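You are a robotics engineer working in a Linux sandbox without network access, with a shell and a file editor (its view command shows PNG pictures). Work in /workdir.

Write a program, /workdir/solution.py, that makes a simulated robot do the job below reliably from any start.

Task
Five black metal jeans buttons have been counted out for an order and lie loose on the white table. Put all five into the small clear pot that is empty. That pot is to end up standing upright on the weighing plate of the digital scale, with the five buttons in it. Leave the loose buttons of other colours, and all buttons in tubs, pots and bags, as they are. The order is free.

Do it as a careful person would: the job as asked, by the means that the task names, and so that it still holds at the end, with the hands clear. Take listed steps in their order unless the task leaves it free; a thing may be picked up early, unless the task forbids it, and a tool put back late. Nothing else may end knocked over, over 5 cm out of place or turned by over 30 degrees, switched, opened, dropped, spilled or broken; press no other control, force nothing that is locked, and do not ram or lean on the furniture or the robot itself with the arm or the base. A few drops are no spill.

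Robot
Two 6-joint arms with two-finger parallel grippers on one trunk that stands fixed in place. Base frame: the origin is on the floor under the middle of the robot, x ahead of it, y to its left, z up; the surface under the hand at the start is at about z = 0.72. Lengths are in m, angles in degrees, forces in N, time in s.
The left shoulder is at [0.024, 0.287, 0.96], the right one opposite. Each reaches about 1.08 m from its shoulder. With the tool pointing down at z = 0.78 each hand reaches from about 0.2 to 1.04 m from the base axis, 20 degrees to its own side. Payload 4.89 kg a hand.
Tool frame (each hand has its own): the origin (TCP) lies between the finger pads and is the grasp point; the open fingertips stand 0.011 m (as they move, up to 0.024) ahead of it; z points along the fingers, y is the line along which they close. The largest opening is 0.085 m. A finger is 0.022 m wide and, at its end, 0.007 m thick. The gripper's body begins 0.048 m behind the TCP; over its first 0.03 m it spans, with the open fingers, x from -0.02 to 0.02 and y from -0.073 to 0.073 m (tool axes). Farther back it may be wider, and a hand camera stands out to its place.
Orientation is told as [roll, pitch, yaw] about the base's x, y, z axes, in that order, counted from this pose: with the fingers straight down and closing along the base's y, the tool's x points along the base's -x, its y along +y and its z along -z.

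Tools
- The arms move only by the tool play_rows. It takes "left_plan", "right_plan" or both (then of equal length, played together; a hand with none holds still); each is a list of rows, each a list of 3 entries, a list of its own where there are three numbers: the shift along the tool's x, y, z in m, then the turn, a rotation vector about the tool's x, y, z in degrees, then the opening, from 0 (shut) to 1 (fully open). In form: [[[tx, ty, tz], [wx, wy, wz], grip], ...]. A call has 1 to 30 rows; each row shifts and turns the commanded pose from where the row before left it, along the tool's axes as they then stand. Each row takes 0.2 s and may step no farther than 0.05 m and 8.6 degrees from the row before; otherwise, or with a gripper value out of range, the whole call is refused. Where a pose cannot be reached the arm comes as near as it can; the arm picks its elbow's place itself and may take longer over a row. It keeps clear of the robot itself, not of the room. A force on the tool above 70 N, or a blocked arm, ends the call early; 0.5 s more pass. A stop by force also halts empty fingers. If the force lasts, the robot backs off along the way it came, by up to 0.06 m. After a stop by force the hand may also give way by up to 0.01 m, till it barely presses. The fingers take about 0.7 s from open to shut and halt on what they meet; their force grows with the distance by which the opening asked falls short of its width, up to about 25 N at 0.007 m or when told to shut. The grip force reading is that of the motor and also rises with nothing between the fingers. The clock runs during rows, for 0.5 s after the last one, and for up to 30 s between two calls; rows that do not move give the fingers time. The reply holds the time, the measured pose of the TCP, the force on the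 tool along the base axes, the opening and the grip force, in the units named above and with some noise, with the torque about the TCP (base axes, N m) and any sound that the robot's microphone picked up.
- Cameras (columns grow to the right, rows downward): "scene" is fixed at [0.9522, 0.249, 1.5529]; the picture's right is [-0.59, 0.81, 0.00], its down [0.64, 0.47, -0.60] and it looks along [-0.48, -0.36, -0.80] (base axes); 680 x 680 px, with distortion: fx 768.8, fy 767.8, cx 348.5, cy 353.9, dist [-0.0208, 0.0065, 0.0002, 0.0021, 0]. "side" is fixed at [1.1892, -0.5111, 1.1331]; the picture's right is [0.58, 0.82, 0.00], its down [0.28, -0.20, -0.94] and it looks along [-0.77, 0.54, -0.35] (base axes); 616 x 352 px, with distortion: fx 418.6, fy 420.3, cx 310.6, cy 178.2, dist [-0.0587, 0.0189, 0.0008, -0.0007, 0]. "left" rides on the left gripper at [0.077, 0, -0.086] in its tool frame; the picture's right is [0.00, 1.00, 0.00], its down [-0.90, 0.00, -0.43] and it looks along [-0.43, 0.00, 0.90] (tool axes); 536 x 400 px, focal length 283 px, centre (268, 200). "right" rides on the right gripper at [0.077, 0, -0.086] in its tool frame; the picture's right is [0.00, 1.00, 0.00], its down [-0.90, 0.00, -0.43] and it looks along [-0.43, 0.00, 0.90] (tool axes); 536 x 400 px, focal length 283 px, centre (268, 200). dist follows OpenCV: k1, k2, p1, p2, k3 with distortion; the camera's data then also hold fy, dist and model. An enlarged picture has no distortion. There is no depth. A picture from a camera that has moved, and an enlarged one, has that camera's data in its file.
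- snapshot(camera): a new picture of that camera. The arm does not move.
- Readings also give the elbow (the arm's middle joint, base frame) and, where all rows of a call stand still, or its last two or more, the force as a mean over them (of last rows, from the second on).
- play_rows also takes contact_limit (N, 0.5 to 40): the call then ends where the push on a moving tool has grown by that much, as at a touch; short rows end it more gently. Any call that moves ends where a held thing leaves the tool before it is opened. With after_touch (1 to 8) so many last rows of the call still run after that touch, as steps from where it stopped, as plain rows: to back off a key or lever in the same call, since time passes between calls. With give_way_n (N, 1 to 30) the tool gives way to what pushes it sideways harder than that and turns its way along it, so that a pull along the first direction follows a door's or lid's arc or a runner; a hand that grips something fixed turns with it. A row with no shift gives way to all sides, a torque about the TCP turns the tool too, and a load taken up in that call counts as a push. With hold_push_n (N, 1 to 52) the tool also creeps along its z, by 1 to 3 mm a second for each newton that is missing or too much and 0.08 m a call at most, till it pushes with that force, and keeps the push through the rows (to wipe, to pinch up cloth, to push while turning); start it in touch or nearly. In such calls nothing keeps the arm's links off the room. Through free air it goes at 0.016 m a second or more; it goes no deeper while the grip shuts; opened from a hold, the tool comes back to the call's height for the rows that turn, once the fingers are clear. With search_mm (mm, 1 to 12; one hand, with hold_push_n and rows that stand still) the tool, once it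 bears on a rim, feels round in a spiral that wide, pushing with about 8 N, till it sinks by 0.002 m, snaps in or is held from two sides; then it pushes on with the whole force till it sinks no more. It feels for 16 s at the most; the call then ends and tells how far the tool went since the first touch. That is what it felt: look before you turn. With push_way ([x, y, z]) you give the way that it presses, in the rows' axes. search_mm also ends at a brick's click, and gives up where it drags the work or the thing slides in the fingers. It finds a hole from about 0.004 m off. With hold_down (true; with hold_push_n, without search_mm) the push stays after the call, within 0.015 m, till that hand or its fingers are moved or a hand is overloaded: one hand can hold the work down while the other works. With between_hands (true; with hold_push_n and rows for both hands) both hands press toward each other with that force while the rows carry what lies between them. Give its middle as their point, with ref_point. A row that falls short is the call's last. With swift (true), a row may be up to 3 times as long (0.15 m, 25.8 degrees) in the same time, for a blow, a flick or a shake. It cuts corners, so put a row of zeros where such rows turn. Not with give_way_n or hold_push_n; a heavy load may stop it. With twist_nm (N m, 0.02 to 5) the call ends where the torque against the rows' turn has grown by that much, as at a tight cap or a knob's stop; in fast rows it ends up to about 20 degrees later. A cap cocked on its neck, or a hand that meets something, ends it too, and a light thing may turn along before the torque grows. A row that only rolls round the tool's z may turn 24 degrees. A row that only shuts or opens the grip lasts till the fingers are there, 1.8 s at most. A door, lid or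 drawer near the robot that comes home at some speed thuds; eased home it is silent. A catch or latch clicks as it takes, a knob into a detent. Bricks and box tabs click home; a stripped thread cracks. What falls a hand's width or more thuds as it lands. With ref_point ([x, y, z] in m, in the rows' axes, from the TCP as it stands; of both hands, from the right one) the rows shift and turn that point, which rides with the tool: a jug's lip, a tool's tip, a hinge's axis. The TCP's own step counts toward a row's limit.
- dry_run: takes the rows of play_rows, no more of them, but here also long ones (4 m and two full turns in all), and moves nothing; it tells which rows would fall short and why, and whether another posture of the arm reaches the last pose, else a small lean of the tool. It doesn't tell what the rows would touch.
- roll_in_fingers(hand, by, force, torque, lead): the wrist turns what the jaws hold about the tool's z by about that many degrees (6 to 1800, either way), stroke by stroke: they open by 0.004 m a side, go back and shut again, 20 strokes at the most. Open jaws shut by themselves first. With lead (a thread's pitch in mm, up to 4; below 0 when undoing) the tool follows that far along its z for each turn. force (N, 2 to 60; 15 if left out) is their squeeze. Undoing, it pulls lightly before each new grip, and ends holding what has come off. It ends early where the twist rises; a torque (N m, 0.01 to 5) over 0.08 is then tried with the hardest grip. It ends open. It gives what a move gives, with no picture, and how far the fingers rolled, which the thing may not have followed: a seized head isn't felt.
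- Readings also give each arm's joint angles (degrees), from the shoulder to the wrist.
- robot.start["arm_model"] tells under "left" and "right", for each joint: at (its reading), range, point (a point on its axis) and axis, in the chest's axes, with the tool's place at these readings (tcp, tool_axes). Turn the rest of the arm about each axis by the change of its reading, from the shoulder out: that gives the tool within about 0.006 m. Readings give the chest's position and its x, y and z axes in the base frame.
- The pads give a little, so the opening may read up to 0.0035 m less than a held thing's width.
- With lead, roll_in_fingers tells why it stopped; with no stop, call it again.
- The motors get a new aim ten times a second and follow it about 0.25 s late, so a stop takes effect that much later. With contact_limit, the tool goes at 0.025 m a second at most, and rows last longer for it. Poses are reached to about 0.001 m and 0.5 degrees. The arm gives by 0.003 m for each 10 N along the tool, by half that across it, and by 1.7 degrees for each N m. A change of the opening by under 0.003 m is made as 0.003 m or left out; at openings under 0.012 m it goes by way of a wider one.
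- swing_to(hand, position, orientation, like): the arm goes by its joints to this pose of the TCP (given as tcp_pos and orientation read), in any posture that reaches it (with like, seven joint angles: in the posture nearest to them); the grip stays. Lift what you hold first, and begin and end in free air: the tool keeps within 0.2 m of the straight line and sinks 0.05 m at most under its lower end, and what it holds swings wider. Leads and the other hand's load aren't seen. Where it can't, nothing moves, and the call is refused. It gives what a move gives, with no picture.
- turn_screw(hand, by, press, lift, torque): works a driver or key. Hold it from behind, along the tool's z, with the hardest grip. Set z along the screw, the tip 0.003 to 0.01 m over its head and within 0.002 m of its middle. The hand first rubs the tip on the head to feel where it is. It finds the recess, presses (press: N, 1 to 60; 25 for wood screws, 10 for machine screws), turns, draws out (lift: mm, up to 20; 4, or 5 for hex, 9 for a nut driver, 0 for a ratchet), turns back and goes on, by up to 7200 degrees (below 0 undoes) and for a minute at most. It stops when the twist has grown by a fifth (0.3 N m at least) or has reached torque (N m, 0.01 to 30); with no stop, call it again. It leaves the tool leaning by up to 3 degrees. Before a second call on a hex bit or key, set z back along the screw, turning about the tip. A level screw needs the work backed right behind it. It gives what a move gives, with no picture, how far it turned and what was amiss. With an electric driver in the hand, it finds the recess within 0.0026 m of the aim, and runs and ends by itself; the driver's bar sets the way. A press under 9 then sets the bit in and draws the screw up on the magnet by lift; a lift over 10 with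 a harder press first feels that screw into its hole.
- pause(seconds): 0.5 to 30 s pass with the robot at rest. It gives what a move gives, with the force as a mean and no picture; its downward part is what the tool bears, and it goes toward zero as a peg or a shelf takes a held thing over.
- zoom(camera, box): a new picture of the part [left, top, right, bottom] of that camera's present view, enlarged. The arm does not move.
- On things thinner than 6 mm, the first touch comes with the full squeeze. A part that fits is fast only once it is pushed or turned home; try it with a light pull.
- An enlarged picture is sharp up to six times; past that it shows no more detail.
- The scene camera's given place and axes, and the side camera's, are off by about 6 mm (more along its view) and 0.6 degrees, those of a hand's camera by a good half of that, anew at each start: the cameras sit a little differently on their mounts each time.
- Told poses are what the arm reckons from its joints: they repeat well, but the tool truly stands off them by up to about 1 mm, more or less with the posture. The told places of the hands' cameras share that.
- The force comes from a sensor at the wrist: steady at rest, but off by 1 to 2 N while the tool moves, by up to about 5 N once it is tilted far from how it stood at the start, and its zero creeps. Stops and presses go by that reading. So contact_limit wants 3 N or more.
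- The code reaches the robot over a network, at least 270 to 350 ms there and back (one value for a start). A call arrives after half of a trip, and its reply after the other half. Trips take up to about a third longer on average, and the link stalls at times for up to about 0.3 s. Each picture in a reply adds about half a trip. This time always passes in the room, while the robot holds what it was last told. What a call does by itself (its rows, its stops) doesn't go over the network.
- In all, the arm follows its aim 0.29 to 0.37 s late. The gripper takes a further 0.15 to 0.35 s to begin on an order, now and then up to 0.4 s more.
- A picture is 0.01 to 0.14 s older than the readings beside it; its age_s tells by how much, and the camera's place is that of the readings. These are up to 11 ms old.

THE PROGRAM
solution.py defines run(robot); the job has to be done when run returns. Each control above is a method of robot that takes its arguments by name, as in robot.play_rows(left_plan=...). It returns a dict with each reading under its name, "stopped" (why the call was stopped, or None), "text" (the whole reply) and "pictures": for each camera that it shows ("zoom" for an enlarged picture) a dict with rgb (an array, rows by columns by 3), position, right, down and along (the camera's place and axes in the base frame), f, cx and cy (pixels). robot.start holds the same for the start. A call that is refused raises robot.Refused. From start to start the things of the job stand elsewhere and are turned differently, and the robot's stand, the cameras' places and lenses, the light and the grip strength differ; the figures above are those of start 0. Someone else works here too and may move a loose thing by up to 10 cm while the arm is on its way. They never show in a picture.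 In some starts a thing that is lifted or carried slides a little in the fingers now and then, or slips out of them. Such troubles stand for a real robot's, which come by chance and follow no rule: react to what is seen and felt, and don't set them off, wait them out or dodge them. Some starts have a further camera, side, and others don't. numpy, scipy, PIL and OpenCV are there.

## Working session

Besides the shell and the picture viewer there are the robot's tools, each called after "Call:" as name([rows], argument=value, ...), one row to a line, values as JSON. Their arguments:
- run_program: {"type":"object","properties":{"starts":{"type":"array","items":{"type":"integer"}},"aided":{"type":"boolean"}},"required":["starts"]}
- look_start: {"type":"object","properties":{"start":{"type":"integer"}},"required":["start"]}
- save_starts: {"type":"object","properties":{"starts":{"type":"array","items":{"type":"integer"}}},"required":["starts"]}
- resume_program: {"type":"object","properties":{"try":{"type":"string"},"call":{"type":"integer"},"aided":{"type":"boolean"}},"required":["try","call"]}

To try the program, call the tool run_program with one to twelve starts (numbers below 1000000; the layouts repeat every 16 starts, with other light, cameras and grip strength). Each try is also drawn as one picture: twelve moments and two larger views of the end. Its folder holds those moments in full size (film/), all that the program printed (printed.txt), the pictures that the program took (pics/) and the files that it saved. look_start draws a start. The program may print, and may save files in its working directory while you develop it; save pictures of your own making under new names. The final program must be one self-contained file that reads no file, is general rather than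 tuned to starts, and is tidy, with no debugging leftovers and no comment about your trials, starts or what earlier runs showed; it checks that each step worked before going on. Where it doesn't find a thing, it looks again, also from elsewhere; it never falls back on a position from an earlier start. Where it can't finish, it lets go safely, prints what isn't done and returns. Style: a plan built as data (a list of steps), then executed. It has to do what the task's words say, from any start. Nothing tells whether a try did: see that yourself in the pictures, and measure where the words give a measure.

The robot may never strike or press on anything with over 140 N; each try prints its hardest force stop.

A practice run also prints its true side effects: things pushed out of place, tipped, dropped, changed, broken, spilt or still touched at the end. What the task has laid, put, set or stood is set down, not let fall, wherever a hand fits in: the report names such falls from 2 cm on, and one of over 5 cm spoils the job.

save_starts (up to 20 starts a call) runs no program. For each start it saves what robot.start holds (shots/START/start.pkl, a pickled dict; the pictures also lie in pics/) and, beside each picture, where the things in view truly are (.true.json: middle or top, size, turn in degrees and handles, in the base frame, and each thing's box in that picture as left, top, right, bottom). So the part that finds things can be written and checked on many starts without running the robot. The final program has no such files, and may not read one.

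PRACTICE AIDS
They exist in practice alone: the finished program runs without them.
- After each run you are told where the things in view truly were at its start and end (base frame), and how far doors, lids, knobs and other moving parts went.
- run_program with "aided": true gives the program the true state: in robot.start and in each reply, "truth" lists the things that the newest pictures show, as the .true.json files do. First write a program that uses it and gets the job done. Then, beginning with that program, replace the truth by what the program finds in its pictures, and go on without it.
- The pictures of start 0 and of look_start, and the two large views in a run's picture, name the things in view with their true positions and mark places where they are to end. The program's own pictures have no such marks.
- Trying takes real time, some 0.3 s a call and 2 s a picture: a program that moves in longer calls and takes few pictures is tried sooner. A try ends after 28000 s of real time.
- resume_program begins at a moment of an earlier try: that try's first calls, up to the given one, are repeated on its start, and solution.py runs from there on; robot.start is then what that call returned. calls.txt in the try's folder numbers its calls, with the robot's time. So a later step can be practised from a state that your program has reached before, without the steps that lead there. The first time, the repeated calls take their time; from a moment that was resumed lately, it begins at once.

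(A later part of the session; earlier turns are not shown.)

```bash
cd /workdir && wc -l dev/core.py && sed -n 1,470p dev/core.py
```

```text
922 dev/core.py
"""Put the five black jeans buttons into the empty clear pot and stand the pot on the scale.

One hand does the job, guided by its own camera. It takes each button by the stem, sets it down
on the pot's floor, and then carries the pot by pinching one wall. Lengths are in m, angles in
degrees; a "height" is counted from the table top.
"""
from collections import Counter, namedtuple
from contextlib import suppress
from functools import cached_property, partial
from itertools import combinations, cycle, product

import cv2
import numpy as np
from scipy import fft, ndimage
from scipy.optimize import least_squares, minimize
from scipy.spatial import KDTree
from scipy.spatial.transform import Rotation

# The things
TABLE_Z = 0.72
WORK_MIDDLE = np.array([0.60, -0.02])
BUTTONS = 5
BUTTON_RADIUS = 0.0085
BUTTON_EDGE = 0.0025        # height of a lying button's outline
STEM_GRIP = 0.0048          # fingertips this high pass over the disc and meet the stem
POT_HEIGHT = 0.045
POT_FLOOR = 0.003
POT_TAPER = 8.0
SCALE_HEIGHT = 0.018
SCALE_HALF = np.array([0.110, 0.085])
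PLATE_MIDDLE = np.array([-0.018, 0.0])      # in the scale's frame, whose x points to the display
TARE_KEY = np.array([0.087, 0.055])

# The robot
FINGERTIP = 0.0245          # from the TCP to the tips of nearly shut fingers
FULLY_OPEN = 0.085
CAMERA_BACK = 0.077         # the hand camera's place, from the fingertips
CAMERA_UP = 0.110
ARM_LENGTH = 0.808          # from shoulder to wrist, with the elbow a little bent
WRIST_OUT = 0.11            # what the wrist adds to that when the fingers point down
WRIST_UP = 0.03             # the wrist over the shoulder when they touch the table
WRIST_RANGE = 135           # yaw to either side of the direction in which the arm points
FINGERS_DOWN = Rotation.from_matrix(np.diag([-1.0, 1.0, -1.0]))

# The way of working
BUTTON_OPENING = 0.024
STEM_OPENINGS = (0.0078, 0.0033)    # nearly there, then a light hold: a hard shut can eject a stem
WALL_OPENINGS = (0.008, 0.0)
RIM_CLEARANCE = 0.0035      # under a carried button
FINGER_ROOM = 0.023         # between the pot's rim and a button that is to be picked up
POT_LIFT = 0.044
TOUCH_FORCE = 4.0
PLATE_TOLERANCE = 0.015
HINT_SCORE = 0.15           # an outline match that is worth a closer look
POT_SCORE = 0.28            # those that are believed
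SCALE_SCORE = 0.45


class Setback(Exception):
    """A step did not work out; the plan decides what to do next."""


# ---------------------------------------------------------------- geometry

def unit(degrees):
    return np.array([np.cos(np.radians(degrees)), np.sin(np.radians(degrees))])


def bearing(vector):
    return np.degrees(np.arctan2(vector[1], vector[0]))


def nearest_angle(angle, to, period=360):
    return (angle - to + period / 2) % period - period / 2 + to


def turned(xy, degrees):
    return np.asarray(xy) @ np.array([unit(degrees), unit(degrees + 90)])


def at(xy, height):
    xy = np.asarray(xy, float)
    return np.concatenate([xy, np.full(xy.shape[:-1] + (1,), height)], -1)


def distance(a, b):
    return np.linalg.norm(np.subtract(a, b), axis=-1)


class Pose(namedtuple("Pose", "x y height yaw tilt_x tilt_y", defaults=(0.0, 0.0))):
    """Where a thing's foot is, or the point between the fingertips, and how it is turned."""

    @property
    def xy(self):
        return np.array(self[:2])

    @property
    def rotation(self):
        tilt, yaw = Rotation.from_rotvec([[*self[4:], 0], [0, 0, self.yaw]], degrees=True)
        return tilt * yaw

    def to_table(self, points):
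        return self.rotation.apply(points) + self[:3]

    def to_own(self, xy):
        return turned(xy - self.xy, -self.yaw)


class Patch:
    """A level square cut into cells; axis 0 runs along x and axis 1 along y."""

    def __init__(self, middle, half, cell=0.001):
        self.cell = cell
        self.size = 2 * round(half / cell)
        self.corner = np.asarray(middle) - self.size / 2 * cell
        self.xy = self.place(np.stack(np.indices((self.size, self.size)), -1))

    def place(self, index):
        return self.corner + np.asarray(index) * self.cell


class Shape:
    """The level outlines of a thing, as points in its own frame with the normal at each."""

    def __init__(self, symmetry, *outlines):
        table = np.vstack(outlines)
        self.symmetry = symmetry
        self.points, self.normals = table[:, :3], table[:, 3]
        self.neighbours = self.points + 0.001 * at(unit(self.normals + 90).T, 0)
        self.sides = ((self.normals + 45) // 90 % 4).astype(int)


def rounded_box(height, half, radius, spacing, middle=(0, 0)):
    """Rows of x, y, height and the normal's direction along a rounded rectangle."""
    half = np.broadcast_to(half, 2)
    rows = []
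    for side, (out, along) in enumerate([half, half[::-1]] * 2):
        straight = [([out, y], 0) for y in np.arange(radius - along, along - radius, spacing)]
        bend = [([out, along] + radius * (unit(angle) - 1), angle)
                for angle in np.arange(0, 90, np.degrees(spacing / radius))]
        rows += [[*(turned(xy, 90 * side) + middle), height, normal + 90 * side]
                 for xy, normal in straight + bend]
    return np.array(rows)


POT_RIM = rounded_box(0.044, 0.0465, 0.017, 0.002)
POT = Shape(90, POT_RIM,
            rounded_box(0.044, 0.044, 0.0145, 0.002),                       # inside of the rim
            rounded_box(0.002, 0.038, 0.013, 0.004),                        # bottom
            rounded_box(0.002, 0.032, 0.009, 0.002))                        # foot ring
SCALE = Shape(360, rounded_box(SCALE_HEIGHT, SCALE_HALF, 0.018, 0.003),
              rounded_box(SCALE_HEIGHT, (0.012, 0.03), 0.001, 0.0015, (0.087, 0)),      # display
              rounded_box(SCALE_HEIGHT, 0.009, 0.009, 0.001, TARE_KEY))


# ---------------------------------------------------------------- seeing

def blurred(image, sigma):
    return cv2.GaussianBlur(image, (0, 0), sigma)


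def disc(radius):
    return cv2.getStructuringElement(cv2.MORPH_ELLIPSE, (2 * radius + 1,) * 2)


class View:
    """A picture of a hand camera. `mount` is how far that camera sits off its given place."""

    def __init__(self, picture, mount):
        self.rgb = np.asarray(picture["rgb"], np.float32)
        self.focal = picture["f"]
        self.middle = np.array([picture["cx"], picture["cy"]]) - 0.5
        self.given_position = np.subtract(picture["position"], [0, 0, TABLE_Z])
        self.given_axes = np.array([picture[axis] for axis in ("right", "down", "along")])
        self.remount(mount)

    def remount(self, mount):
        self.position = self.given_position + mount[:3] @ self.given_axes
        self.axes = Rotation.from_rotvec(mount[3:], degrees=True).as_matrix().T @ self.given_axes

    def pixels(self, points):
        local = (points - self.position) @ self.axes.T
        return self.middle + self.focal * local[..., :2] / np.maximum(local[..., 2:], 1e-3)

    def on_level(self, pixels, height):
        rays = at((pixels - self.middle) / self.focal, 1) @ self.axes
        return self.position[:2] + rays[..., :2] * (height - self.position[2]) / rays[..., 2:]

    @cached_property
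    def unhidden(self):
        """1 where the room shows, 0 on the black fingers that come in from the lower edge."""
        value = blurred(self.rgb.max(2), 1)
        dark = np.uint8(value < 0.5 * np.percentile(value, 80))
        dark[: int(0.53 * len(dark))] = 0
        dark = cv2.morphologyEx(dark, cv2.MORPH_OPEN, disc(2))
        labels = cv2.connectedComponents(dark)[1]
        return 1 - cv2.dilate(np.float32(np.isin(labels, labels[-1]) & dark), disc(4))

    @cached_property
    def edges(self):
        """Each pixel's edge normal as a complex doubled angle; any edge above the grain counts."""
        red, green, blue = np.moveaxis(self.rgb, 2, 0)
        fine = max(1.1, 0.0007 * self.focal / self.position[2])
        tensor = np.zeros_like(self.rgb)
        for channel, sigma in ((red + green + blue, fine), (2 * green - red - blue, 2.5 * fine)):
            detail = blurred(channel, sigma) - blurred(channel, 3 * sigma)
            du, dv = cv2.Scharr(detail, -1, 1, 0), cv2.Scharr(detail, -1, 0, 1)
            power = du * du + dv * dv
            grain = max(np.median(power[self.unhidden > 0]), 50 / fine ** 2)
            tensor += np.dstack([du * du - dv * dv, 2 * du * dv, power]) / grain
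        real, imaginary, power = np.moveaxis(blurred(tensor, fine), 2, 0)
        return (real + 1j * imaginary) * self.unhidden / (np.maximum(power, blurred(power, fine)) + 1)

    def flat_colours(self, patch, height):
        """The picture laid onto a level, with the table's white as 1, and which cells it shows."""
        where = np.float32(self.pixels(at(patch.xy, height)))
        rgb = cv2.remap(self.rgb, where, None, cv2.INTER_LINEAR, borderMode=cv2.BORDER_REPLICATE)
        white = np.percentile(self.rgb[self.unhidden > 0][::7], 75, axis=0)
        return np.float32(rgb / white), cv2.remap(self.unhidden, where, None, cv2.INTER_NEAREST) > 0

    def flat_edges(self, patch, height):
        """The edges laid onto a level, and which cells the picture shows."""
        where = np.float32(self.pixels(at(patch.xy, height)))
        doubled = sample(self.edges, where)
        normal = np.sqrt(doubled)
        along_x, along_y = (step[..., 0] * normal.real + step[..., 1] * normal.imag
                            for step in np.gradient(where, axis=(0, 1)))
        flat = (along_x + 1j * along_y) ** 2
        return flat * abs(doubled) / (abs(flat) + 1e-9), sample(self.unhidden, where)


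def sample(image, pixels):
    return ndimage.map_coordinates(image, [pixels[..., 1], pixels[..., 0]], order=1)


def outline_support(views, shape, pose):
    """For each point of the shape: how well the edges agree with it, and whether it is in sight."""
    points, neighbours = pose.to_table(shape.points), pose.to_table(shape.neighbours)
    agreement = seen = 0
    for view in views:
        pixels = view.pixels(points)
        tangent = (view.pixels(neighbours) - pixels) @ [1, 1j]
        agreement -= (sample(view.edges, pixels) * np.exp(-2j * np.angle(tangent))).real
        seen += sample(view.unhidden, pixels)
    return agreement / np.maximum(seen, 1), np.minimum(seen, 1)


def outline_score(views, shape, pose):
    """The agreement of the sides in sight but for the best two, so that a mere corner fails."""
    agreement, seen = (np.bincount(shape.sides, part) for part in outline_support(views, shape, pose))
    in_sight = seen > 0.3 * np.bincount(shape.sides)
    return np.sort(agreement[in_sight] / seen[in_sight])[:-2].mean() if in_sight.sum() > 2 else 0.0


def fit_outline(views, shape, guess, level=True):
    """The best pose near a guess, after its score; unless `level`, height and tilt are free too."""
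    steps = np.diag([0.002, 0.002, 0.005, 1.5, 5, 5])[[0, 1, 3] if level else slice(None)]

    def misfit(change):
        return -outline_support(views, shape, Pose(*(change @ steps + guess)))[0].mean()

    simplex = np.eye(len(steps) + 1, len(steps), -1)
    fit = minimize(misfit, simplex[0], method="Nelder-Mead",
                   options={"initial_simplex": simplex, "xatol": 0.08, "fatol": 0.005})
    pose = Pose(*(fit.x @ steps + guess))
    return outline_score(views, shape, pose), pose


def search_outline(views, shape, patch, height, count):
    """The `count` best places in a patch for a shape that stands at a height, best first."""
    size = fft.next_fast_len(patch.size + int(abs(shape.points).max() / patch.cell))
    spectra = {}
    for level in set(shape.points[:, 2]):
        edges, seen = map(sum, zip(*(view.flat_edges(patch, height + level) for view in views)))
        spectra[level] = fft.fft2(edges / np.maximum(seen, 1), (size, size))

    def response(yaw):
        total = 0
        for level, spectrum in spectra.items():
            chosen = shape.points[:, 2] == level
            cells = np.round(turned(shape.points[chosen, :2], yaw) / patch.cell).astype(int)
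            stamp = np.zeros((size, size), np.complex64)
            np.add.at(stamp, tuple(cells.T), np.exp(2j * np.radians(shape.normals[chosen] + yaw)))
            total += spectrum * fft.fft2(stamp).conj()
        return np.float32(fft.ifft2(total).real[: patch.size, : patch.size])

    yaws = np.arange(0, shape.symmetry, 3)
    responses = np.dstack([response(yaw) for yaw in yaws])
    best = responses.max(2)
    peaks = zip(*np.nonzero(best == ndimage.maximum_filter(best, round(0.04 / patch.cell))))
    fits = [fit_outline(views, shape, Pose(*patch.place(peak), height, yaws[responses[peak].argmax()]))
            for peak in sorted(peaks, key=lambda peak: -best[peak])[:count]]
    return sorted(fits, reverse=True)


def dark_spots(value):
    """The millimetre cells of small things that are much darker than what they lie on."""
    ground = cv2.morphologyEx(blurred(value, 1), cv2.MORPH_CLOSE, np.ones((41, 41), np.uint8))
    dark = value < 0.55 * np.minimum(ground, 1.1)
    gaps = ndimage.label(~dark)[0]
    return dark | (np.bincount(gaps.ravel())[gaps] < 60)


def is_black(colours):
    darker_half = colours[colours.max(1) <= np.median(colours.max(1))].mean(0)
    return darker_half.max() < 0.25 and np.ptp(darker_half) < 0.045


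def sharp_edges(colours):
    slopes = np.gradient(np.log(blurred(colours, 1) + 0.1), axis=(0, 1))
    return np.hypot(*slopes).max(2) > 0.045


def loose_buttons(view, patch):
    """The pixels of black round things of a button's size that lie apart from any heap."""
    colours, seen = view.flat_colours(patch, BUTTON_EDGE)
    dark, busy = dark_spots(colours.max(2)), sharp_edges(colours)
    core = np.maximum(ndimage.distance_transform_edt(dark) - 5, 0)
    labels = ndimage.label(core, np.ones((3, 3)))[0]
    found = []
    for label, box in enumerate(ndimage.find_objects(labels), 1):
        near = tuple(slice(max(part.start - 26, 0), part.stop + 26) for part in box)
        depth = core[near] * (labels[near] == label)
        middle = np.average(patch.xy[near].reshape(-1, 2), axis=0, weights=depth.ravel() ** 2)
        away = distance(patch.xy[near], middle)
        round_enough = 0.8 < depth.max() < 5.5 and away[depth > 0].max() < 0.007
        if (round_enough and seen[near][away < 0.01].all() and is_black(colours[near][away < 0.007])
                and busy[near][(away > 0.013) & (away < 0.026)].mean() < 0.45):
            found.append(view.pixels(at(middle, BUTTON_EDGE)))
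    return np.reshape(found, (-1, 2))


Contents = namedtuple("Contents", "count cells foreign")


def pot_contents(view, pot):
    """How many black buttons lie in a pot, the cells they cover, and whether other things show in it."""
    floor = pot.to_table([0, 0, POT_FLOOR + BUTTON_EDGE])
    patch = Patch(floor[:2], 0.07)
    colours, seen = view.flat_colours(patch, floor[2])
    from_middle = abs(pot.to_own(patch.xy)).max(2)
    dark = dark_spots(colours.max(2)) & seen & (from_middle < 0.040)
    labels, blobs = ndimage.label(cv2.morphologyEx(np.uint8(dark), cv2.MORPH_OPEN, disc(2)))
    count, black = 0, np.zeros_like(dark)
    for blob in (labels == label for label in range(1, blobs + 1)):
        if is_black(colours[blob]):
            count += int(blob.sum() * patch.cell ** 2 / (np.pi * BUTTON_RADIUS ** 2) + 0.55)
            black |= blob
    rest = seen & (from_middle < 0.032) & (cv2.dilate(np.uint8(black), disc(2)) == 0)
    bare = (colours.min(2) > 0.5) & (np.ptp(colours, axis=2) < 0.15)
    other = max(dark_spots(colours.min(2))[rest].sum(), rest.sum() - 3 * bare[rest].sum())
    return Contents(count, patch.xy[black], other > 320 or count > BUTTONS)


def clutter(view, patch):
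    """Points on the edges of whatever lies on the table."""
    colours, seen = view.flat_colours(patch, BUTTON_EDGE)
    edges = np.uint8(sharp_edges(colours) & seen)
    return patch.xy[cv2.morphologyEx(edges, cv2.MORPH_OPEN, np.ones((2, 2))) > 0]


def camera_mount(views):
    """The camera's offset that makes the views agree on where the buttons lie, or None."""
    spread = np.array([0.0035, 0.0035, 0.006, 0.35, 0.35, 0.35])
    patch = Patch(WORK_MIDDLE, 0.36)
    sightings = [(view, loose_buttons(view, patch)) for view in views]

    def places(mount):
        for view in views:
            view.remount(mount)
        return [view.on_level(pixels, BUTTON_EDGE) for view, pixels in sightings]

    def misfit(mount, pairs):
        xy = places(mount)
        return np.concatenate([mount / spread] + [(xy[a][i] - xy[b][j]) / 0.0006 for a, i, b, j in pairs])

    mount = np.zeros(6)
    for tolerance in (0.018, 0.004):
        xy = places(mount)
        pairs = [(a, i, b, j) for a, b in combinations(range(len(views)), 2)
                 for i, j in np.argwhere(distance(xy[a][:, None], xy[b]) < tolerance)]
        if len(pairs) < 5:
            return None
        mount = least_squares(misfit, mount, x_scale=spread, loss="soft_l1", f_scale=2, args=(pairs,)).x
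    places(mount)
    return mount


# ---------------------------------------------------------------- moving

class Hand:
    """Moves the point between one hand's fingertips and keeps track of where it is aimed."""

    def __init__(self, robot, side):
        self.robot, self.side, self.reply = robot, side, robot.start
        first_axis = np.array(robot.start["arm_model"][side]["point"][0])
        self.base = (first_axis @ robot.start["chest axes"] + robot.start["chest position"])[:2]
        self.mount = np.zeros(6)
        self.opening = min(self.width, FULLY_OPEN)
        self.aim = self._measured(0)

    @property
    def width(self):
        return self.reply[f"{self.side}_grip_width"]

    @property
    def holding(self):
        return self.opening < 0.005 and self.width > self.opening + 0.0013

    def _measured(self, near_yaw):
        rotation = Rotation.from_euler("xyz", self.reply[f"{self.side}_orientation"], degrees=True)
        up = rotation.apply([0, 0, 1])
        tilt = np.degrees(np.arccos(min(up[2], 1))) * unit(bearing(up) + 90)
        yaw = bearing((Rotation.from_rotvec([*-tilt, 0], degrees=True) * rotation).apply([1, 0, 0]))
        tip = self.reply[f"{self.side}_tcp_pos"] - FINGERTIP * up - [0, 0, TABLE_Z]
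        return Pose(*tip, nearest_angle(yaw, near_yaw), *tilt)

    def _rows(self, start, goal, step):
        """Rows for a straight way, each with the pose that it leads to."""
        change = np.subtract(goal, start)
        count = int(max(np.linalg.norm(change[:3]) / step, np.linalg.norm(change[3:]) / 8.2)) + 1
        poses = [Pose(*pose) for pose in np.linspace(start, goal, count + 1)]
        rows = []
        for before, after in zip(poses, poses[1:]):
            to_tool = (before.rotation * FINGERS_DOWN).inv()
            shift = to_tool.apply(after.to_table([0, 0, FINGERTIP]) - before.to_table([0, 0, FINGERTIP]))
            turn = (to_tool * after.rotation * FINGERS_DOWN).as_rotvec(degrees=True)
            rows.append(([shift.tolist(), turn.tolist(), self.opening / FULLY_OPEN], after))
        return rows

    def _play(self, rows, **options):
        """Plays rows and tells whether they were stopped. The aim follows what the arm reports."""
        for first in range(0, len(rows), 30):
            plan, poses = zip(*rows[first:first + 30])
            self.reply = self.robot.play_rows(**{f"{self.side}_plan": list(plan)}, **options)
            stopped = bool(self.reply["stopped"])
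            error = np.subtract(self._measured((self.aim.yaw + poses[-1].yaw) / 2), poses[-1])
            is_noise = abs(error) < [0.0015, 0.0015, 0 if stopped else 0.0015, 0.8, 0.8, 0.8]
            self.aim = Pose(*(np.where(is_noise, 0.4, 1) * error + poses[-1]))
            if stopped:
                return True
        return False

    def move(self, goal, step=0.045):
        held = self.holding
        stopped = self._play(self._rows(self.aim, goal, step))
        if held and not self.holding:
            raise Setback("what the hand held has slipped out")
        if stopped or distance(self.aim[:3], goal[:3]) > 0.006 or abs(self.aim.yaw - goal.yaw) > 3:
            raise Setback(f"the hand did not get there ({self.reply['stopped'] or 'out of reach'})")

    def rise(self, height, step=0.03):
        if self.aim.height < height - 0.002:
            self.move(self.aim._replace(height=height), step)

    def lower(self, goal, beyond):
        """Goes down to a goal, and slowly so far past it, till it touches; tells whether it did."""
        end = goal._replace(height=goal.height - beyond)
        for _ in range(3):
            began, held = self.aim.height, self.holding
            slow = goal._replace(height=min(goal.height + 0.004, began))
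            rows = self._rows(self.aim, slow, 0.005) + self._rows(slow, end, 0.002)
            if not self._play(rows, contact_limit=TOUCH_FORCE):
                return False
            if not goal.height + 0.002 < self.aim.height < began - 0.002 or held != self.holding:
                break
        return True

    def grip(self, opening):
        self.opening = opening
```

```bash
cd /workdir && sed -n 470,1000p dev/core.py
```

```text
        self.opening = opening
        self._play(self._rows(self.aim, self.aim, 1))

    def reachable(self, xy, height):
        """The place nearest to xy where the fingers can point straight down at that height."""
        reach = np.sqrt(ARM_LENGTH ** 2 - (height + WRIST_UP) ** 2) + WRIST_OUT
        return self.base + (xy - self.base) * min(1, reach / distance(xy, self.base))

    def can_reach(self, xy):
        return np.allclose(xy, self.reachable(xy, 0))

    def heading(self, xy):
        return bearing(xy - self.base)

    def can_turn_to(self, xy, yaw):
        return abs(yaw - self.heading(xy)) <= WRIST_RANGE

    def picture(self):
        return View(self.robot.snapshot(camera=self.side)["pictures"][self.side], self.mount)


# ---------------------------------------------------------------- the job

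# Where to look from for an overview: the target's offset, the camera's height and the hand's yaw.
OVERVIEWS = [((0.0, 0.0), 0.44, -25), ((0.06, 0.0), 0.44, 85), ((0.0, 0.0), 0.31, 60),
             ((-0.17, 0.0), 0.44, 15), ((0.0, 0.18), 0.44, 70), ((0.22, 0.0), 0.40, 100),
             ((0.05, -0.2), 0.44, 80), ((0.0, 0.0), 0.33, 0)]


def clearance(points, fingers, half):
    """The least distance of some points from a box around the fingers; below 0 if one is inside."""
    outside = abs(fingers.to_own(points)) - half
    gaps = np.linalg.norm(np.maximum(outside, 0), axis=1) + np.minimum(outside.max(1), 0)
    return gaps.min(initial=0.012)


def rim_of(pot):
    return pot.to_table(POT_RIM[:, :3])


def crowds(pot, xy):
    return distance(rim_of(pot)[:, :2], xy).min() < FINGER_ROOM


def is_still_there(view, shape, pose):
    """Whether a thing's outline shows where it was seen before, and nowhere near that much better."""
    score, fitted = fit_outline([view], shape, pose)
    around = Patch(pose.xy, abs(shape.points).max() + 0.08, 0.002)
    rival = search_outline([view], shape, around, pose.height, 1)[0][0]
    return score > max(HINT_SCORE, 0.7 * rival) and distance(fitted.xy, pose.xy) < 0.005


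class Job:
    """What is known about the table, and the actions that the plan is made of."""

    def __init__(self, robot):
        self.hand, self.idle_hand = Hand(robot, "right"), Hand(robot, "left")
        self.viewpoints = cycle(OVERVIEWS)
        self.overview = []
        self.calibrated = False
        self.scale = self.pot = None
        self.contents = Contents(0, np.empty((0, 2)), False)
        self.loose = []
        self.failed_grips = []
        self.taken_at = None
        self.grip_shift = 0.0

    # What holds

    def rest_pose(self, hand):
        return Pose(*(hand.base + [0.42, 0]), 0.28, 0)

    def at_rest(self, hand):
        return distance(hand.aim[:3], self.rest_pose(hand)[:3]) < 0.02 and not hand.holding

    def button_in_pot(self, number):
        return self.contents.count >= number

    def button_taken(self, number):
        return self.button_in_pot(number) or self.hand.holding

    def button_found(self, number):
        return self.button_taken(number) or bool(self.loose)

    def button_has_room(self, number):
        return self.button_taken(number) or bool(self.buttons_with_room())

    def buttons_with_room(self):
        return [xy for xy in self.loose if self.pot and not crowds(self.pot, xy)]

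    def plate(self):
        return Pose(*self.scale.to_table(at(PLATE_MIDDLE, SCALE_HEIGHT)), self.scale.yaw)

    def pot_on_plate(self):
        return (self.pot and self.scale and distance(self.pot[:3], self.plate()[:3]) < PLATE_TOLERANCE
                and np.hypot(self.pot.tilt_x, self.pot.tilt_y) < 5)

    def ground_at(self, xy):
        return SCALE_HEIGHT if self.scale and all(abs(self.scale.to_own(xy)) < SCALE_HALF) else 0.0

    def rim_height(self):
        return rim_of(self.pot)[:, 2].max() + 0.001 if self.pot else SCALE_HEIGHT + POT_HEIGHT

    def along_side(self, thing):
        """The yaw along a side of a square thing that suits the wrist best."""
        return nearest_angle(thing.yaw, self.hand.heading(thing.xy) - 5, 90)

    # Getting about

    def travel(self, goal, opening):
        """Takes the hand up out of the clutter, then to a pose; empty fingers open on the way."""
        self.hand.rise(self.rim_height() + 0.01)
        if not self.hand.holding:
            self.hand.opening = opening
        self.hand.move(goal)

    def close_on(self, widest, openings):
        """Closes the fingers, and opens them again unless they hold something up to so wide."""
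        before, self.taken_at = self.hand.opening, self.hand.aim
        for opening in openings:
            self.hand.grip(opening)
        if not self.hand.holding or self.hand.width > widest:
            self.hand.grip(before)

    def put_back(self):
        """Sets whatever the hand holds down where it was taken from."""
        if self.hand.holding:
            with suppress(Setback):
                self.hand.move(self.taken_at._replace(height=self.hand.aim.height), 0.022)
            self.hand.lower(self.hand.aim._replace(height=self.taken_at.height), 0.014)
            self.hand.grip(self.hand.width + 0.01)

    # Looking

    def look(self, xy, height, yaw, slant=12, opening=FULLY_OPEN):
        """A view from a camera so high up, which sees xy so many degrees off the vertical."""
        tip = xy + unit(yaw) * (CAMERA_BACK - height * np.tan(np.radians(slant)))
        self.travel(Pose(*self.hand.reachable(tip, height - CAMERA_UP), height - CAMERA_UP, yaw), opening)
        return self.hand.picture()

    def overviews(self):
        """Yields the last few overviews: first those at hand, then with new ones from elsewhere."""
        self.put_back()
        if self.overview:
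            yield self.overview[-3:]
        for _ in OVERVIEWS:
            offset, height, yaw = next(self.viewpoints)
            self.overview.append(self.look(WORK_MIDDLE + offset, height, yaw))
            yield self.overview[-3:]

    def forget_overview(self):
        self.overview, self.viewpoints = [], cycle(OVERVIEWS)

    def calibrate(self):
        for views in self.overviews():
            if len(views) == 3 and (mount := camera_mount(self.overview)) is not None:
                self.hand.mount, self.calibrated = mount, True
                return
        raise Setback("too few buttons are in sight")

    def inspect_scale(self, xy):
        self.scale = None
        view = self.look(xy, 0.30, self.hand.heading(xy) + 60)
        score, pose = search_outline([view], SCALE, Patch(xy, 0.25, 0.003), 0, 2)[0]
        if score > SCALE_SCORE:
            self.scale = pose
        return self.scale

    def find_scale(self):
        for views in self.overviews():
            score, hint = search_outline(views, SCALE, Patch(WORK_MIDDLE, 0.48, 0.003), 0, 2)[0]
            if score > HINT_SCORE and self.inspect_scale(hint.xy):
                return
        raise Setback("the scale is not in sight")

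    def inspect_pot(self, xy, yaw, expected):
        """Looks into the pot near xy; from more sides if it is unclear or the count is unexpected."""
        self.pot, views = None, []
        for height, slant, aside in ((0.22, 10, 0), (0.25, 3, 0.05), (0.25, 18, -0.05)):
            ground = self.ground_at(xy)
            views.append(self.look(xy + aside * unit(yaw + 90), ground + height, yaw, slant, BUTTON_OPENING))
            score, pose = search_outline(views, POT, Patch(xy, 0.15, 0.002), ground, 2)[0]
            leaning_score, leaning = fit_outline(views, POT, pose, level=False)
            leans = leaning_score > score + 0.12
            if leans:
                score, pose = leaning_score, leaning
            contents = max((pot_contents(view, pose) for view in views), key=lambda seen: seen.count)
            if score > POT_SCORE and not contents.foreign:
                self.pot, self.contents, xy = pose, contents, pose.xy
                if contents.count == expected and not leans:
                    break
        return self.pot

    def find_pot(self):
        """Takes a closer look at one likely place after each overview, those tried least first."""
        tried = []

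        def promise(hint):
            score, pose = hint
            return score - distance(pose.xy, WORK_MIDDLE) - 0.3 * sum(distance(pose.xy, xy) < 0.03 for xy in tried)

        for views in self.overviews():
            hints = [(score, pose) for ground in (0, SCALE_HEIGHT)
                     for score, pose in search_outline(views, POT, Patch(WORK_MIDDLE, 0.4, 0.002), ground, 5)
                     if score > HINT_SCORE and (self.hand.can_reach(pose.xy) or self.ground_at(pose.xy))
                     and not any(pot_contents(view, pose).foreign for view in views)]
            if hints:
                pose = max(hints, key=promise)[1]
                tried.append(pose.xy)
                if self.inspect_pot(pose.xy, self.along_side(pose), self.contents.count):
                    return
        raise Setback("the pot is not in sight")

    def confirm_pot(self):
        """Makes sure, from where the hand hovers, that the pot still stands where it was seen."""
        if not is_still_there(self.hand.picture(), POT, self.pot):
            self.inspect_pot(self.pot.xy, self.hand.aim.yaw, self.contents.count)
            raise Setback("the pot is not where it was seen")

    def is_loose(self, xy):
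        in_pot = abs(self.pot.to_own(xy)).max() < 0.038
        is_key = self.scale and distance(self.scale.to_own(xy), TARE_KEY) < 0.03
        return not in_pot and not is_key and self.hand.can_reach(xy)

    def buttons_in(self, view, patch):
        return [xy for xy in view.on_level(loose_buttons(view, patch), BUTTON_EDGE) if self.is_loose(xy)]

    def forget_button(self, xy):
        self.loose = [known for known in self.loose if distance(known, xy) > 0.012]

    def views_for_buttons(self):
        """Yields the overviews at hand, then views of what the pot may hide, then new overviews."""
        yield self.overview
        for side in range(0, 360, 90):
            beside = self.pot.xy + 0.11 * unit(self.pot.yaw + side)
            yield [self.look(beside, 0.26, self.along_side(self.pot), 0)]
        yield from self.overviews()

    def find_button(self):
        """Looks for loose buttons; one that went astray may also have landed in the pot."""
        if not self.overview:
            before = self.contents.count
            if not self.inspect_pot(self.pot.xy, self.along_side(self.pot), before) or self.contents.count > before:
                return
        patch = Patch(WORK_MIDDLE, 0.42)
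        for views in self.views_for_buttons():
            for xy in (xy for view in views for xy in self.buttons_in(view, patch)):
                self.forget_button(xy)
                self.loose.append(xy)
            if self.loose:
                return
        raise Setback("no loose black button is in sight")

    # Buttons

    def best_grip(self, view, xy):
        """The yaw, and the shift along the fingers' width, that leave them most room at a button."""
        things, rim = clutter(view, Patch(xy, 0.05)), rim_of(self.pot)[:, :2]
        things = things[distance(things, xy) > 0.013]
        failed = [pose.yaw for pose in self.failed_grips if distance(pose.xy, xy) < 0.01]

        def merit(grip):
            yaw, shift = grip
            fingers = Pose(*(xy + shift * unit(yaw)), 0, yaw)
            room = min(clearance(things, fingers, (0.012, 0.021)), clearance(rim, fingers, (0.018, 0.04)))
            tried = sum(abs(nearest_angle(old - yaw, 0, 180)) < 30 for old in failed)
            return (min(room, 0.002) if shift else room) - 0.005 * tried - 2e-5 * abs(yaw - self.hand.aim.yaw)

        yaws = [yaw for yaw in self.hand.aim.yaw + np.arange(-180, 180, 5) if self.hand.can_turn_to(xy, yaw)]
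        return max(product(yaws, (0, -0.005, 0.005)), key=merit)

    def nearest_button(self, view, xy, within):
        found = [seen for seen in self.buttons_in(view, Patch(xy, within + 0.04)) if distance(seen, xy) < within]
        if not found:
            raise Setback("the button is not where it was seen")
        return min(found, key=partial(distance, xy))

    def hover_over_button(self, expected):
        """Brings the open fingers over a button and tells their pose on the ground around it."""
        self.forget_button(expected)
        above = self.look(expected, 0.23, self.along_side(self.pot), 4, BUTTON_OPENING)
        first = self.nearest_button(above, expected, 0.11)
        self.forget_button(first)
        yaw, self.grip_shift = self.best_grip(above, first)
        shift = self.grip_shift * unit(yaw)
        self.travel(Pose(*(first + shift), self.rim_height() + 0.012, yaw), BUTTON_OPENING)
        close = self.hand.picture()

        score, pot = search_outline([close], POT, Patch(first, 0.14, 0.002), self.pot.height, 1)[0]
        if (score > POT_SCORE and distance(pot.xy, self.pot.xy) > 0.01 and distance(pot.xy, first) < 0.11
                and not pot_contents(close, pot).foreign):
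            self.pot, self.loose = None, []
            raise Setback("the pot has moved near the button")

        # The two lines of sight meet at the button, also if it has come to lie on something.
        second = self.nearest_button(close, first, 0.025)
        grounds = np.arange(0, 0.04, 0.0005)
        lines = [np.array([view.on_level(view.pixels(at(xy, BUTTON_EDGE)), ground + BUTTON_EDGE)
                           for ground in grounds]) for view, xy in ((above, first), (close, second))]
        gaps = distance(*lines)
        if gaps.min() > 0.003 or crowds(self.pot, first):
            self.loose.append(first)
            raise Setback("the button lies elsewhere than it seemed")
        lowest = np.argmax(gaps < gaps.min() + 0.0007)
        return Pose(*((lines[0][lowest] + lines[1][lowest]) / 2 + shift), grounds[lowest], yaw)

    def take_button(self):
        self.forget_overview()
        ground = self.hover_over_button(min(self.buttons_with_room(), key=partial(distance, self.pot.xy)))
        self.hand.lower(ground, ground.height + 0.006)
        felt = self.hand.aim.height
        if felt < ground.height + 0.006:
            stem = max(min(felt, ground.height + 0.001) + STEM_GRIP, felt + 0.0007)
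            self.hand.move(ground._replace(height=stem))
            self.close_on(2 * BUTTON_RADIUS + 0.003, STEM_OPENINGS)
        if not self.hand.holding:
            self.failed_grips.append(ground)
            self.pot, self.loose = None, []
            raise Setback("the fingers did not get hold of the button")
        self.hand.rise(self.carrying_height(), 0.02)

    def carrying_height(self):
        return self.rim_height() + RIM_CLEARANCE + STEM_GRIP

    def free_spot(self, yaw):
        """A place for the fingers on the pot's floor with room for their button, outermost first."""
        offsets = np.array(list(product(np.linspace(-0.022, 0.022, 23), (-0.011, 0, 0.011))))
        offsets = offsets[abs(offsets[:, 0] - self.grip_shift) < 0.024]
        spots = self.pot.xy + turned(offsets, yaw)
        gaps = distance(spots[:, None] - self.grip_shift * unit(yaw), self.contents.cells)
        return spots[np.argmax(gaps.min(1, initial=BUTTON_RADIUS + 0.003) + 0.05 * abs(offsets).sum(1))]

    def put_button(self):
        self.forget_overview()
        yaw, before = self.along_side(self.pot), self.contents.count
        spot = Pose(*self.free_spot(yaw), self.pot.height + POT_FLOOR + STEM_GRIP, yaw)
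        self.hand.rise(self.carrying_height(), 0.02)
        self.hand.move(spot._replace(height=self.carrying_height()), 0.03)
        self.confirm_pot()
        self.hand.lower(spot, 0.008)
        if self.hand.aim.height < spot.height + 0.016:
            self.hand.grip(max(self.hand.width + 0.005, 0.014))
        self.inspect_pot(self.pot.xy, yaw, before + (not self.hand.holding))
        if self.contents.count <= before:
            raise Setback("the button is not in the pot")

    # The pot

    def pinch_pose(self, pot):
        """The fingertips half-way down the wall that faces the arm, leaning as that wall does."""
        outward = self.along_side(pot) + 180
        tip = pot.to_table(at(0.0418 * unit(outward - pot.yaw), 0.023))
        return Pose(*tip, outward - 90, *(POT_TAPER * unit(outward + 90) + pot[4:]))

    def take_pot(self):
        self.forget_overview()
        pinch = self.pinch_pose(self.pot)
        rise = self.rim_height() + 0.012 - pinch.height
        self.travel(Pose(*pinch.to_table([0, 0, rise]), *pinch[3:]), 0.028)
        self.confirm_pot()
        self.pot = None
        if not self.hand.lower(pinch, 0):
            self.close_on(0.009, WALL_OPENINGS)
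        if not self.hand.holding:
            raise Setback("the fingers did not get hold of the pot's wall")

    def carry_pot(self, place):
        """Stands the pot at a place; if something is amiss on the way, back where it was."""
        self.take_pot()
        goal = self.pinch_pose(place)
        carrying = goal._replace(height=goal.height - place.height + POT_LIFT)
        try:
            self.hand.rise(carrying.height, 0.012)
            self.hand.move(carrying, 0.022)
            if place.height > 0 and not is_still_there(self.hand.picture(), SCALE, self.scale):
                raise Setback("the scale is not where it was seen")
            self.hand.lower(goal, 0.014)
            self.hand.grip(BUTTON_OPENING)
        finally:
            self.put_back()
            self.hand.move(Pose(*self.hand.aim.to_table([0, 0, 0.05]), *self.hand.aim[3:]), 0.015)
        self.inspect_pot(place.xy, goal.yaw, self.contents.count)

    def make_room(self):
        """Stands the pot on bare table a little way off, clear of the button that lies against it."""
        things = clutter(self.look(self.pot.xy, 0.36, self.along_side(self.pot)), Patch(self.pot.xy, 0.2))
        things = np.vstack([things[abs(self.pot.to_own(things)).max(1) > 0.06], *self.loose])
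        places = Patch(self.pot.xy, 0.08, 0.005).xy.reshape(-1, 2)
        room = np.minimum(KDTree(things).query(places)[0], 0.095)
        best = places[np.argmax(room - 0.1 * distance(places, self.pot.xy))]
        self.carry_pot(Pose(*best, self.ground_at(best), self.pot.yaw))

    def stand_pot_on_scale(self):
        self.put_back()
        if not self.inspect_scale(self.scale.xy):
            raise Setback("the scale is not where it was seen")
        self.carry_pot(self.plate())
        self.inspect_scale(self.scale.xy)

    # Beginning and end

    def park_idle_hand(self):
        self.idle_hand.move(self.rest_pose(self.idle_hand))

    def withdraw(self):
        self.put_back()
        self.hand.rise(0.18)
        self.travel(self.rest_pose(self.hand), FULLY_OPEN)


# ---------------------------------------------------------------- the plan

Step = namedtuple("Step", "name act done needs tries")


def build_plan(job):
    park = Step("move the idle hand aside", job.park_idle_hand, partial(job.at_rest, job.idle_hand), [], 2)
    camera = Step("calibrate the hand camera", job.calibrate, lambda: job.calibrated, [park], 2)
    scale = Step("find the scale", job.find_scale, lambda: job.scale, [camera], 4)
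    pot = Step("find the pot", job.find_pot, lambda: job.pot, [camera], 12)
    plan, previous = [park, camera, scale, pot], pot
    for number in range(1, BUTTONS + 1):
        for name, act, done in ((f"find button {number}", job.find_button, job.button_found),
                                (f"make room at button {number}", job.make_room, job.button_has_room),
                                (f"pick up button {number}", job.take_button, job.button_taken),
                                (f"put button {number} into the pot", job.put_button, job.button_in_pot)):
            previous = Step(name, act, partial(done, number), [pot, previous], 8)
            plan.append(previous)
    return plan + [
        Step("stand the pot on the weighing plate", job.stand_pot_on_scale, job.pot_on_plate, [scale, pot], 7),
        Step("take the hand clear", job.withdraw, partial(job.at_rest, job.hand), [], 3)]


def execute(plan, setbacks):
    """Always works on the first step that is not done yet, or no longer, and can be tried."""
    tries = Counter()

    def is_due(step):
        return not step.done() and tries[step.name] < step.tries and all(need.done() for need in step.needs)

    while step := next(filter(is_due, plan), None):
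        tries[step.name] += 1
        try:
            step.act()
            print(f"{step.name}: {'done' if step.done() else 'not yet'}")
        except setbacks as setback:
            print(f"{step.name}: {setback}")
    return [step.name for step in plan if not step.done()]


def run(robot):
    left_undone = execute(build_plan(Job(robot)), (Setback, robot.Refused))
    print("Not done: " + "; ".join(left_undone) if left_undone else "The job is done.")
```

```bash
cd /workdir && cat dev/debug.py dev/inject.py dev/show.sh dev/pv.py dev/t6.py dev/ed.py; ls runs
```

```text
# ======== development harness
import time as _time, pickle as _pickle, traceback as _tb
np.set_printoptions(precision=4, suppress=True, linewidth=200)
_LOG = open("debug.txt", "w"); _PICS = []; _T = [0.0]
def _log(*a):
    _LOG.write(f"[{_T[0]:6.1f}] " + " ".join(str(x) for x in a) + "\n"); _LOG.flush()
def _fmt(x):
    if isinstance(x, Pose): return "P(%.4f %.4f %.4f %.1f %.1f %.1f)" % tuple(x)
    if isinstance(x, Contents): return f"C({x.count},{len(x.cells)},{x.foreign})"
    if isinstance(x, View): return f"V{x.n}"
    if isinstance(x, Shape): return "POT" if x is POT else "SCALE"
    if isinstance(x, (Patch, Job, Hand)): return ""
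    if isinstance(x, (list, tuple)): return "[" + " ".join(_fmt(y) for y in x) + "]"
    if isinstance(x, (float, np.floating)): return "%.4f" % x
    if isinstance(x, np.ndarray): return str(x.round(4).tolist()) if x.size < 30 else f"arr{x.shape}"
    return str(x)
def _wrap(owner, name):
    f = owner[name] if isinstance(owner, dict) else getattr(owner, name)
    def g(*a, **k):
        try: r = f(*a, **k)
        except Exception as e:
            _log(name, _fmt(a), k or "", "RAISED", repr(e)); raise
        _log(name, _fmt(a), k or "", "->", _fmt(r)); return r
    if isinstance(owner, dict): owner[name] = g
    else: setattr(owner, name, g)
for _n in ("search_outline", "pot_contents", "camera_mount", "is_still_there"): _wrap(globals(), _n)
for _n in ("lower",): _wrap(Hand, _n)
for _n in ("inspect_pot", "inspect_scale", "confirm_pot", "buttons_in", "best_grip", "hover_over_button", "free_spot"):
    if hasattr(Job, _n): _wrap(Job, _n)
_fo = fit_outline
def fit_outline(views, shape, guess, level=True):
    r = _fo(views, shape, guess, level)
    if not level: _log("fit_free", _fmt(views), _fmt(r))
    return r
_vi = View.__init__
def _vinit(self, picture, mount):
    _vi(self, picture, mount); self.n = len(_PICS); _PICS.append(picture); _log("picture", self.n)
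View.__init__ = _vinit
_pl = Hand._play
def _play(self, rows, **o):
    r = _pl(self, rows, **o); R = self.reply; s = self.side; _T[0] = R.get("t", _T[0])
    _log("  play", s[0], len(rows), o or "", "to", _fmt(rows[-1][1]), "got", _fmt(self._measured(self.aim.yaw)), "w %.4f/%.4f/%.0f" % (self.width, self.opening, R[s + "_grasp_force"]), "F", R[s + "_contact_force"], R["stopped"] or "",
         *[l for l in R["text"].splitlines() if "sound" in l or "heard" in l])
    return r
Hand._play = _play
_print = print
def print(*a):
    _log("##", *a)
    if "done" != str(a[0])[-4:]: _print(f"[{_T[0]:.0f}]", *a)
_run = run
def run(robot):
    try: _run(robot)
    except Exception: _print(_tb.format_exc())
    finally: _pickle.dump(_PICS, open("pics.pkl", "wb"))

_rng = None; _drops = Counter(); _JOB = []
_ji = Job.__init__
def _jinit(self, robot):
    global _rng
    _ji(self, robot); _JOB.append(self); _rng = np.random.default_rng(int(robot.start["pictures"]["scene"]["rgb"].sum()) + SALT)
Job.__init__ = _jinit
_mv = Hand.move
def _move(self, goal, step=0.045):
    job = _JOB[0]
    if self.holding and distance(goal.xy, self.aim.xy) > 0.05 and abs(goal.height - self.aim.height) < 0.004:
        kind = "pot" if self.opening == 0 else "button"
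        if _drops[kind] < LIMIT[kind] and (kind == "pot" and goal.x > 0.74 or kind == "button" and _rng.random() < 0.7):
            _drops[kind] += 1; keep = self.opening
            line = [Pose(*p) for p in np.linspace(self.aim, goal, 200)]
            if kind == "button" and _rng.random() < 0.6:
                d = _rng.uniform(0.044, 0.060)
                stop = next(p for p in line if abs(job.pot.to_own(p.xy)).max() < d)
                self._play(self._rows(self.aim, stop, step)); self.grip(0.014)
            else:
                if kind == "pot":
                    d = _rng.uniform(*POT_AT)
                    stop = next(p for p in line if distance(p.xy, goal.xy) < d)
                else:
                    stop = line[_rng.integers(40, 200)]
                rows = self._rows(self.aim, stop, step)
                rows[-1][0][2] = 0.016 / FULLY_OPEN
                self._play(rows)
            _print(f"[{_T[0]:.0f}] INJECT", kind, _fmt(stop)); _log("INJECT", kind, _fmt(stop))
            self.grip(keep)
            raise Setback("done")
    return _mv(self, goal, step)
Hand.move = _move
#!/bin/sh
awk -v a=$2 -v b=$3 '{t=substr($0,2,6)+0; if(t>=a&&t<=b)print}' /workdir/runs/$1/debug.txt | grep -v "${4:-pot_contents}" | sed "s/{'contact_limit': 4.0}/CL/; s/(right hand): //; s/; the commanded.*//; s/the force on the tool changed by as much as was asked/touch/; s/ 0.0 0.0)/)/g" | cut -c1-220
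import sys,pickle,cv2,numpy as np
sys.path.insert(0,'dev')
from tile import tile
run=sys.argv[1]; cols=int(sys.argv[2]); P=pickle.load(open(f'runs/{run}/pics.pkl','rb'))
idx=[int(a)%len(P) for a in sys.argv[3:]]
cv2.imwrite('view/a.png',tile([np.uint8(P[i]['rgb'])[...,::-1] for i in idx],cols,idx))
import pickle,sys,glob,re,ast
sys.path.insert(0,'dev')
from core import *
import core
def load(d):
    L=open(d+'/debug.txt').read().splitlines(); P=pickle.load(open(d+'/pics.pkl','rb'))
    m=np.array(ast.literal_eval([l for l in L if 'camera_mount' in l][-1].split('->')[1].strip()))
    return L,[View(p,m) for p in P]
def P_(s): return Pose(*map(float,s.split()))
if __name__=='__main__':
  for d in sorted(glob.glob(sys.argv[1])):
    L,V=load(d); print(d)
    out=[];far=[]
    for l in L:
        m=re.search(r'pot_contents \[V(\d+) P\(([^)]*)\)\]  -> C\((\d+),(\d+),(\w+)',l)
        if m:
            p=P_(m[2]); c=pot_contents(V[int(m[1])],p)
            if (c.count,str(c.foreign))!=(int(m[3]),m[5]): far.append(f"V{m[1]}({p.x:.2f},{p.y:.2f}):{m[3]}{m[5][0]}>{c.count}{str(c.foreign)[0]}")
            elif c.count and not c.foreign: out.append(len(c.cells)//c.count)
    print('  cells',out); print('  changed',*far)
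    sc=[]
    for l in L:
        m=re.search(r'search_outline \[\[V(\d+)\] (POT|SCALE) .*?-> \[\[([-\d.]+) P\(([^)]*)\)',l)
        if m and float(m[3])>.2: sc.append(f"{m[2][0]}{float(m[3]):.2f}>{outline_score([V[int(m[1])]],getattr(core,m[2]),P_(m[4])):.2f}")
    print('  ',*sc)
class Ed:
    def __init__(s,p='dev/core.py'): s.p=p; s.s=open(p).read()
    def rep(s,a,b):
        assert a in s.s,a
        s.s=s.s.replace(a,b)
    def between(s,a,b,new):
        i=s.s.index(a); j=s.s.index(b,i); s.s=s.s[:i]+new+s.s[j:]
    def save(s): open(s.p,'w').write(s.s)
002_start0
003_start0
004_start1
004_start10
004_start6
004_start7
007_start0
007_start1
007_start6
007_start7
008_start2
008_start3
008_start4
008_start5
008_start6
008_start7
008_start8
008_start9
009_start3
009_start4
010_start3
010_start8
011_start3
012_start3
013_start3
014_start3
014_start5
014_start7
015_start10
015_start11
015_start12
015_start13
015_start14
015_start15
015_start17
015_start19
016_start16
016_start18
016_start20
016_start23
016_start25
016_start28
```

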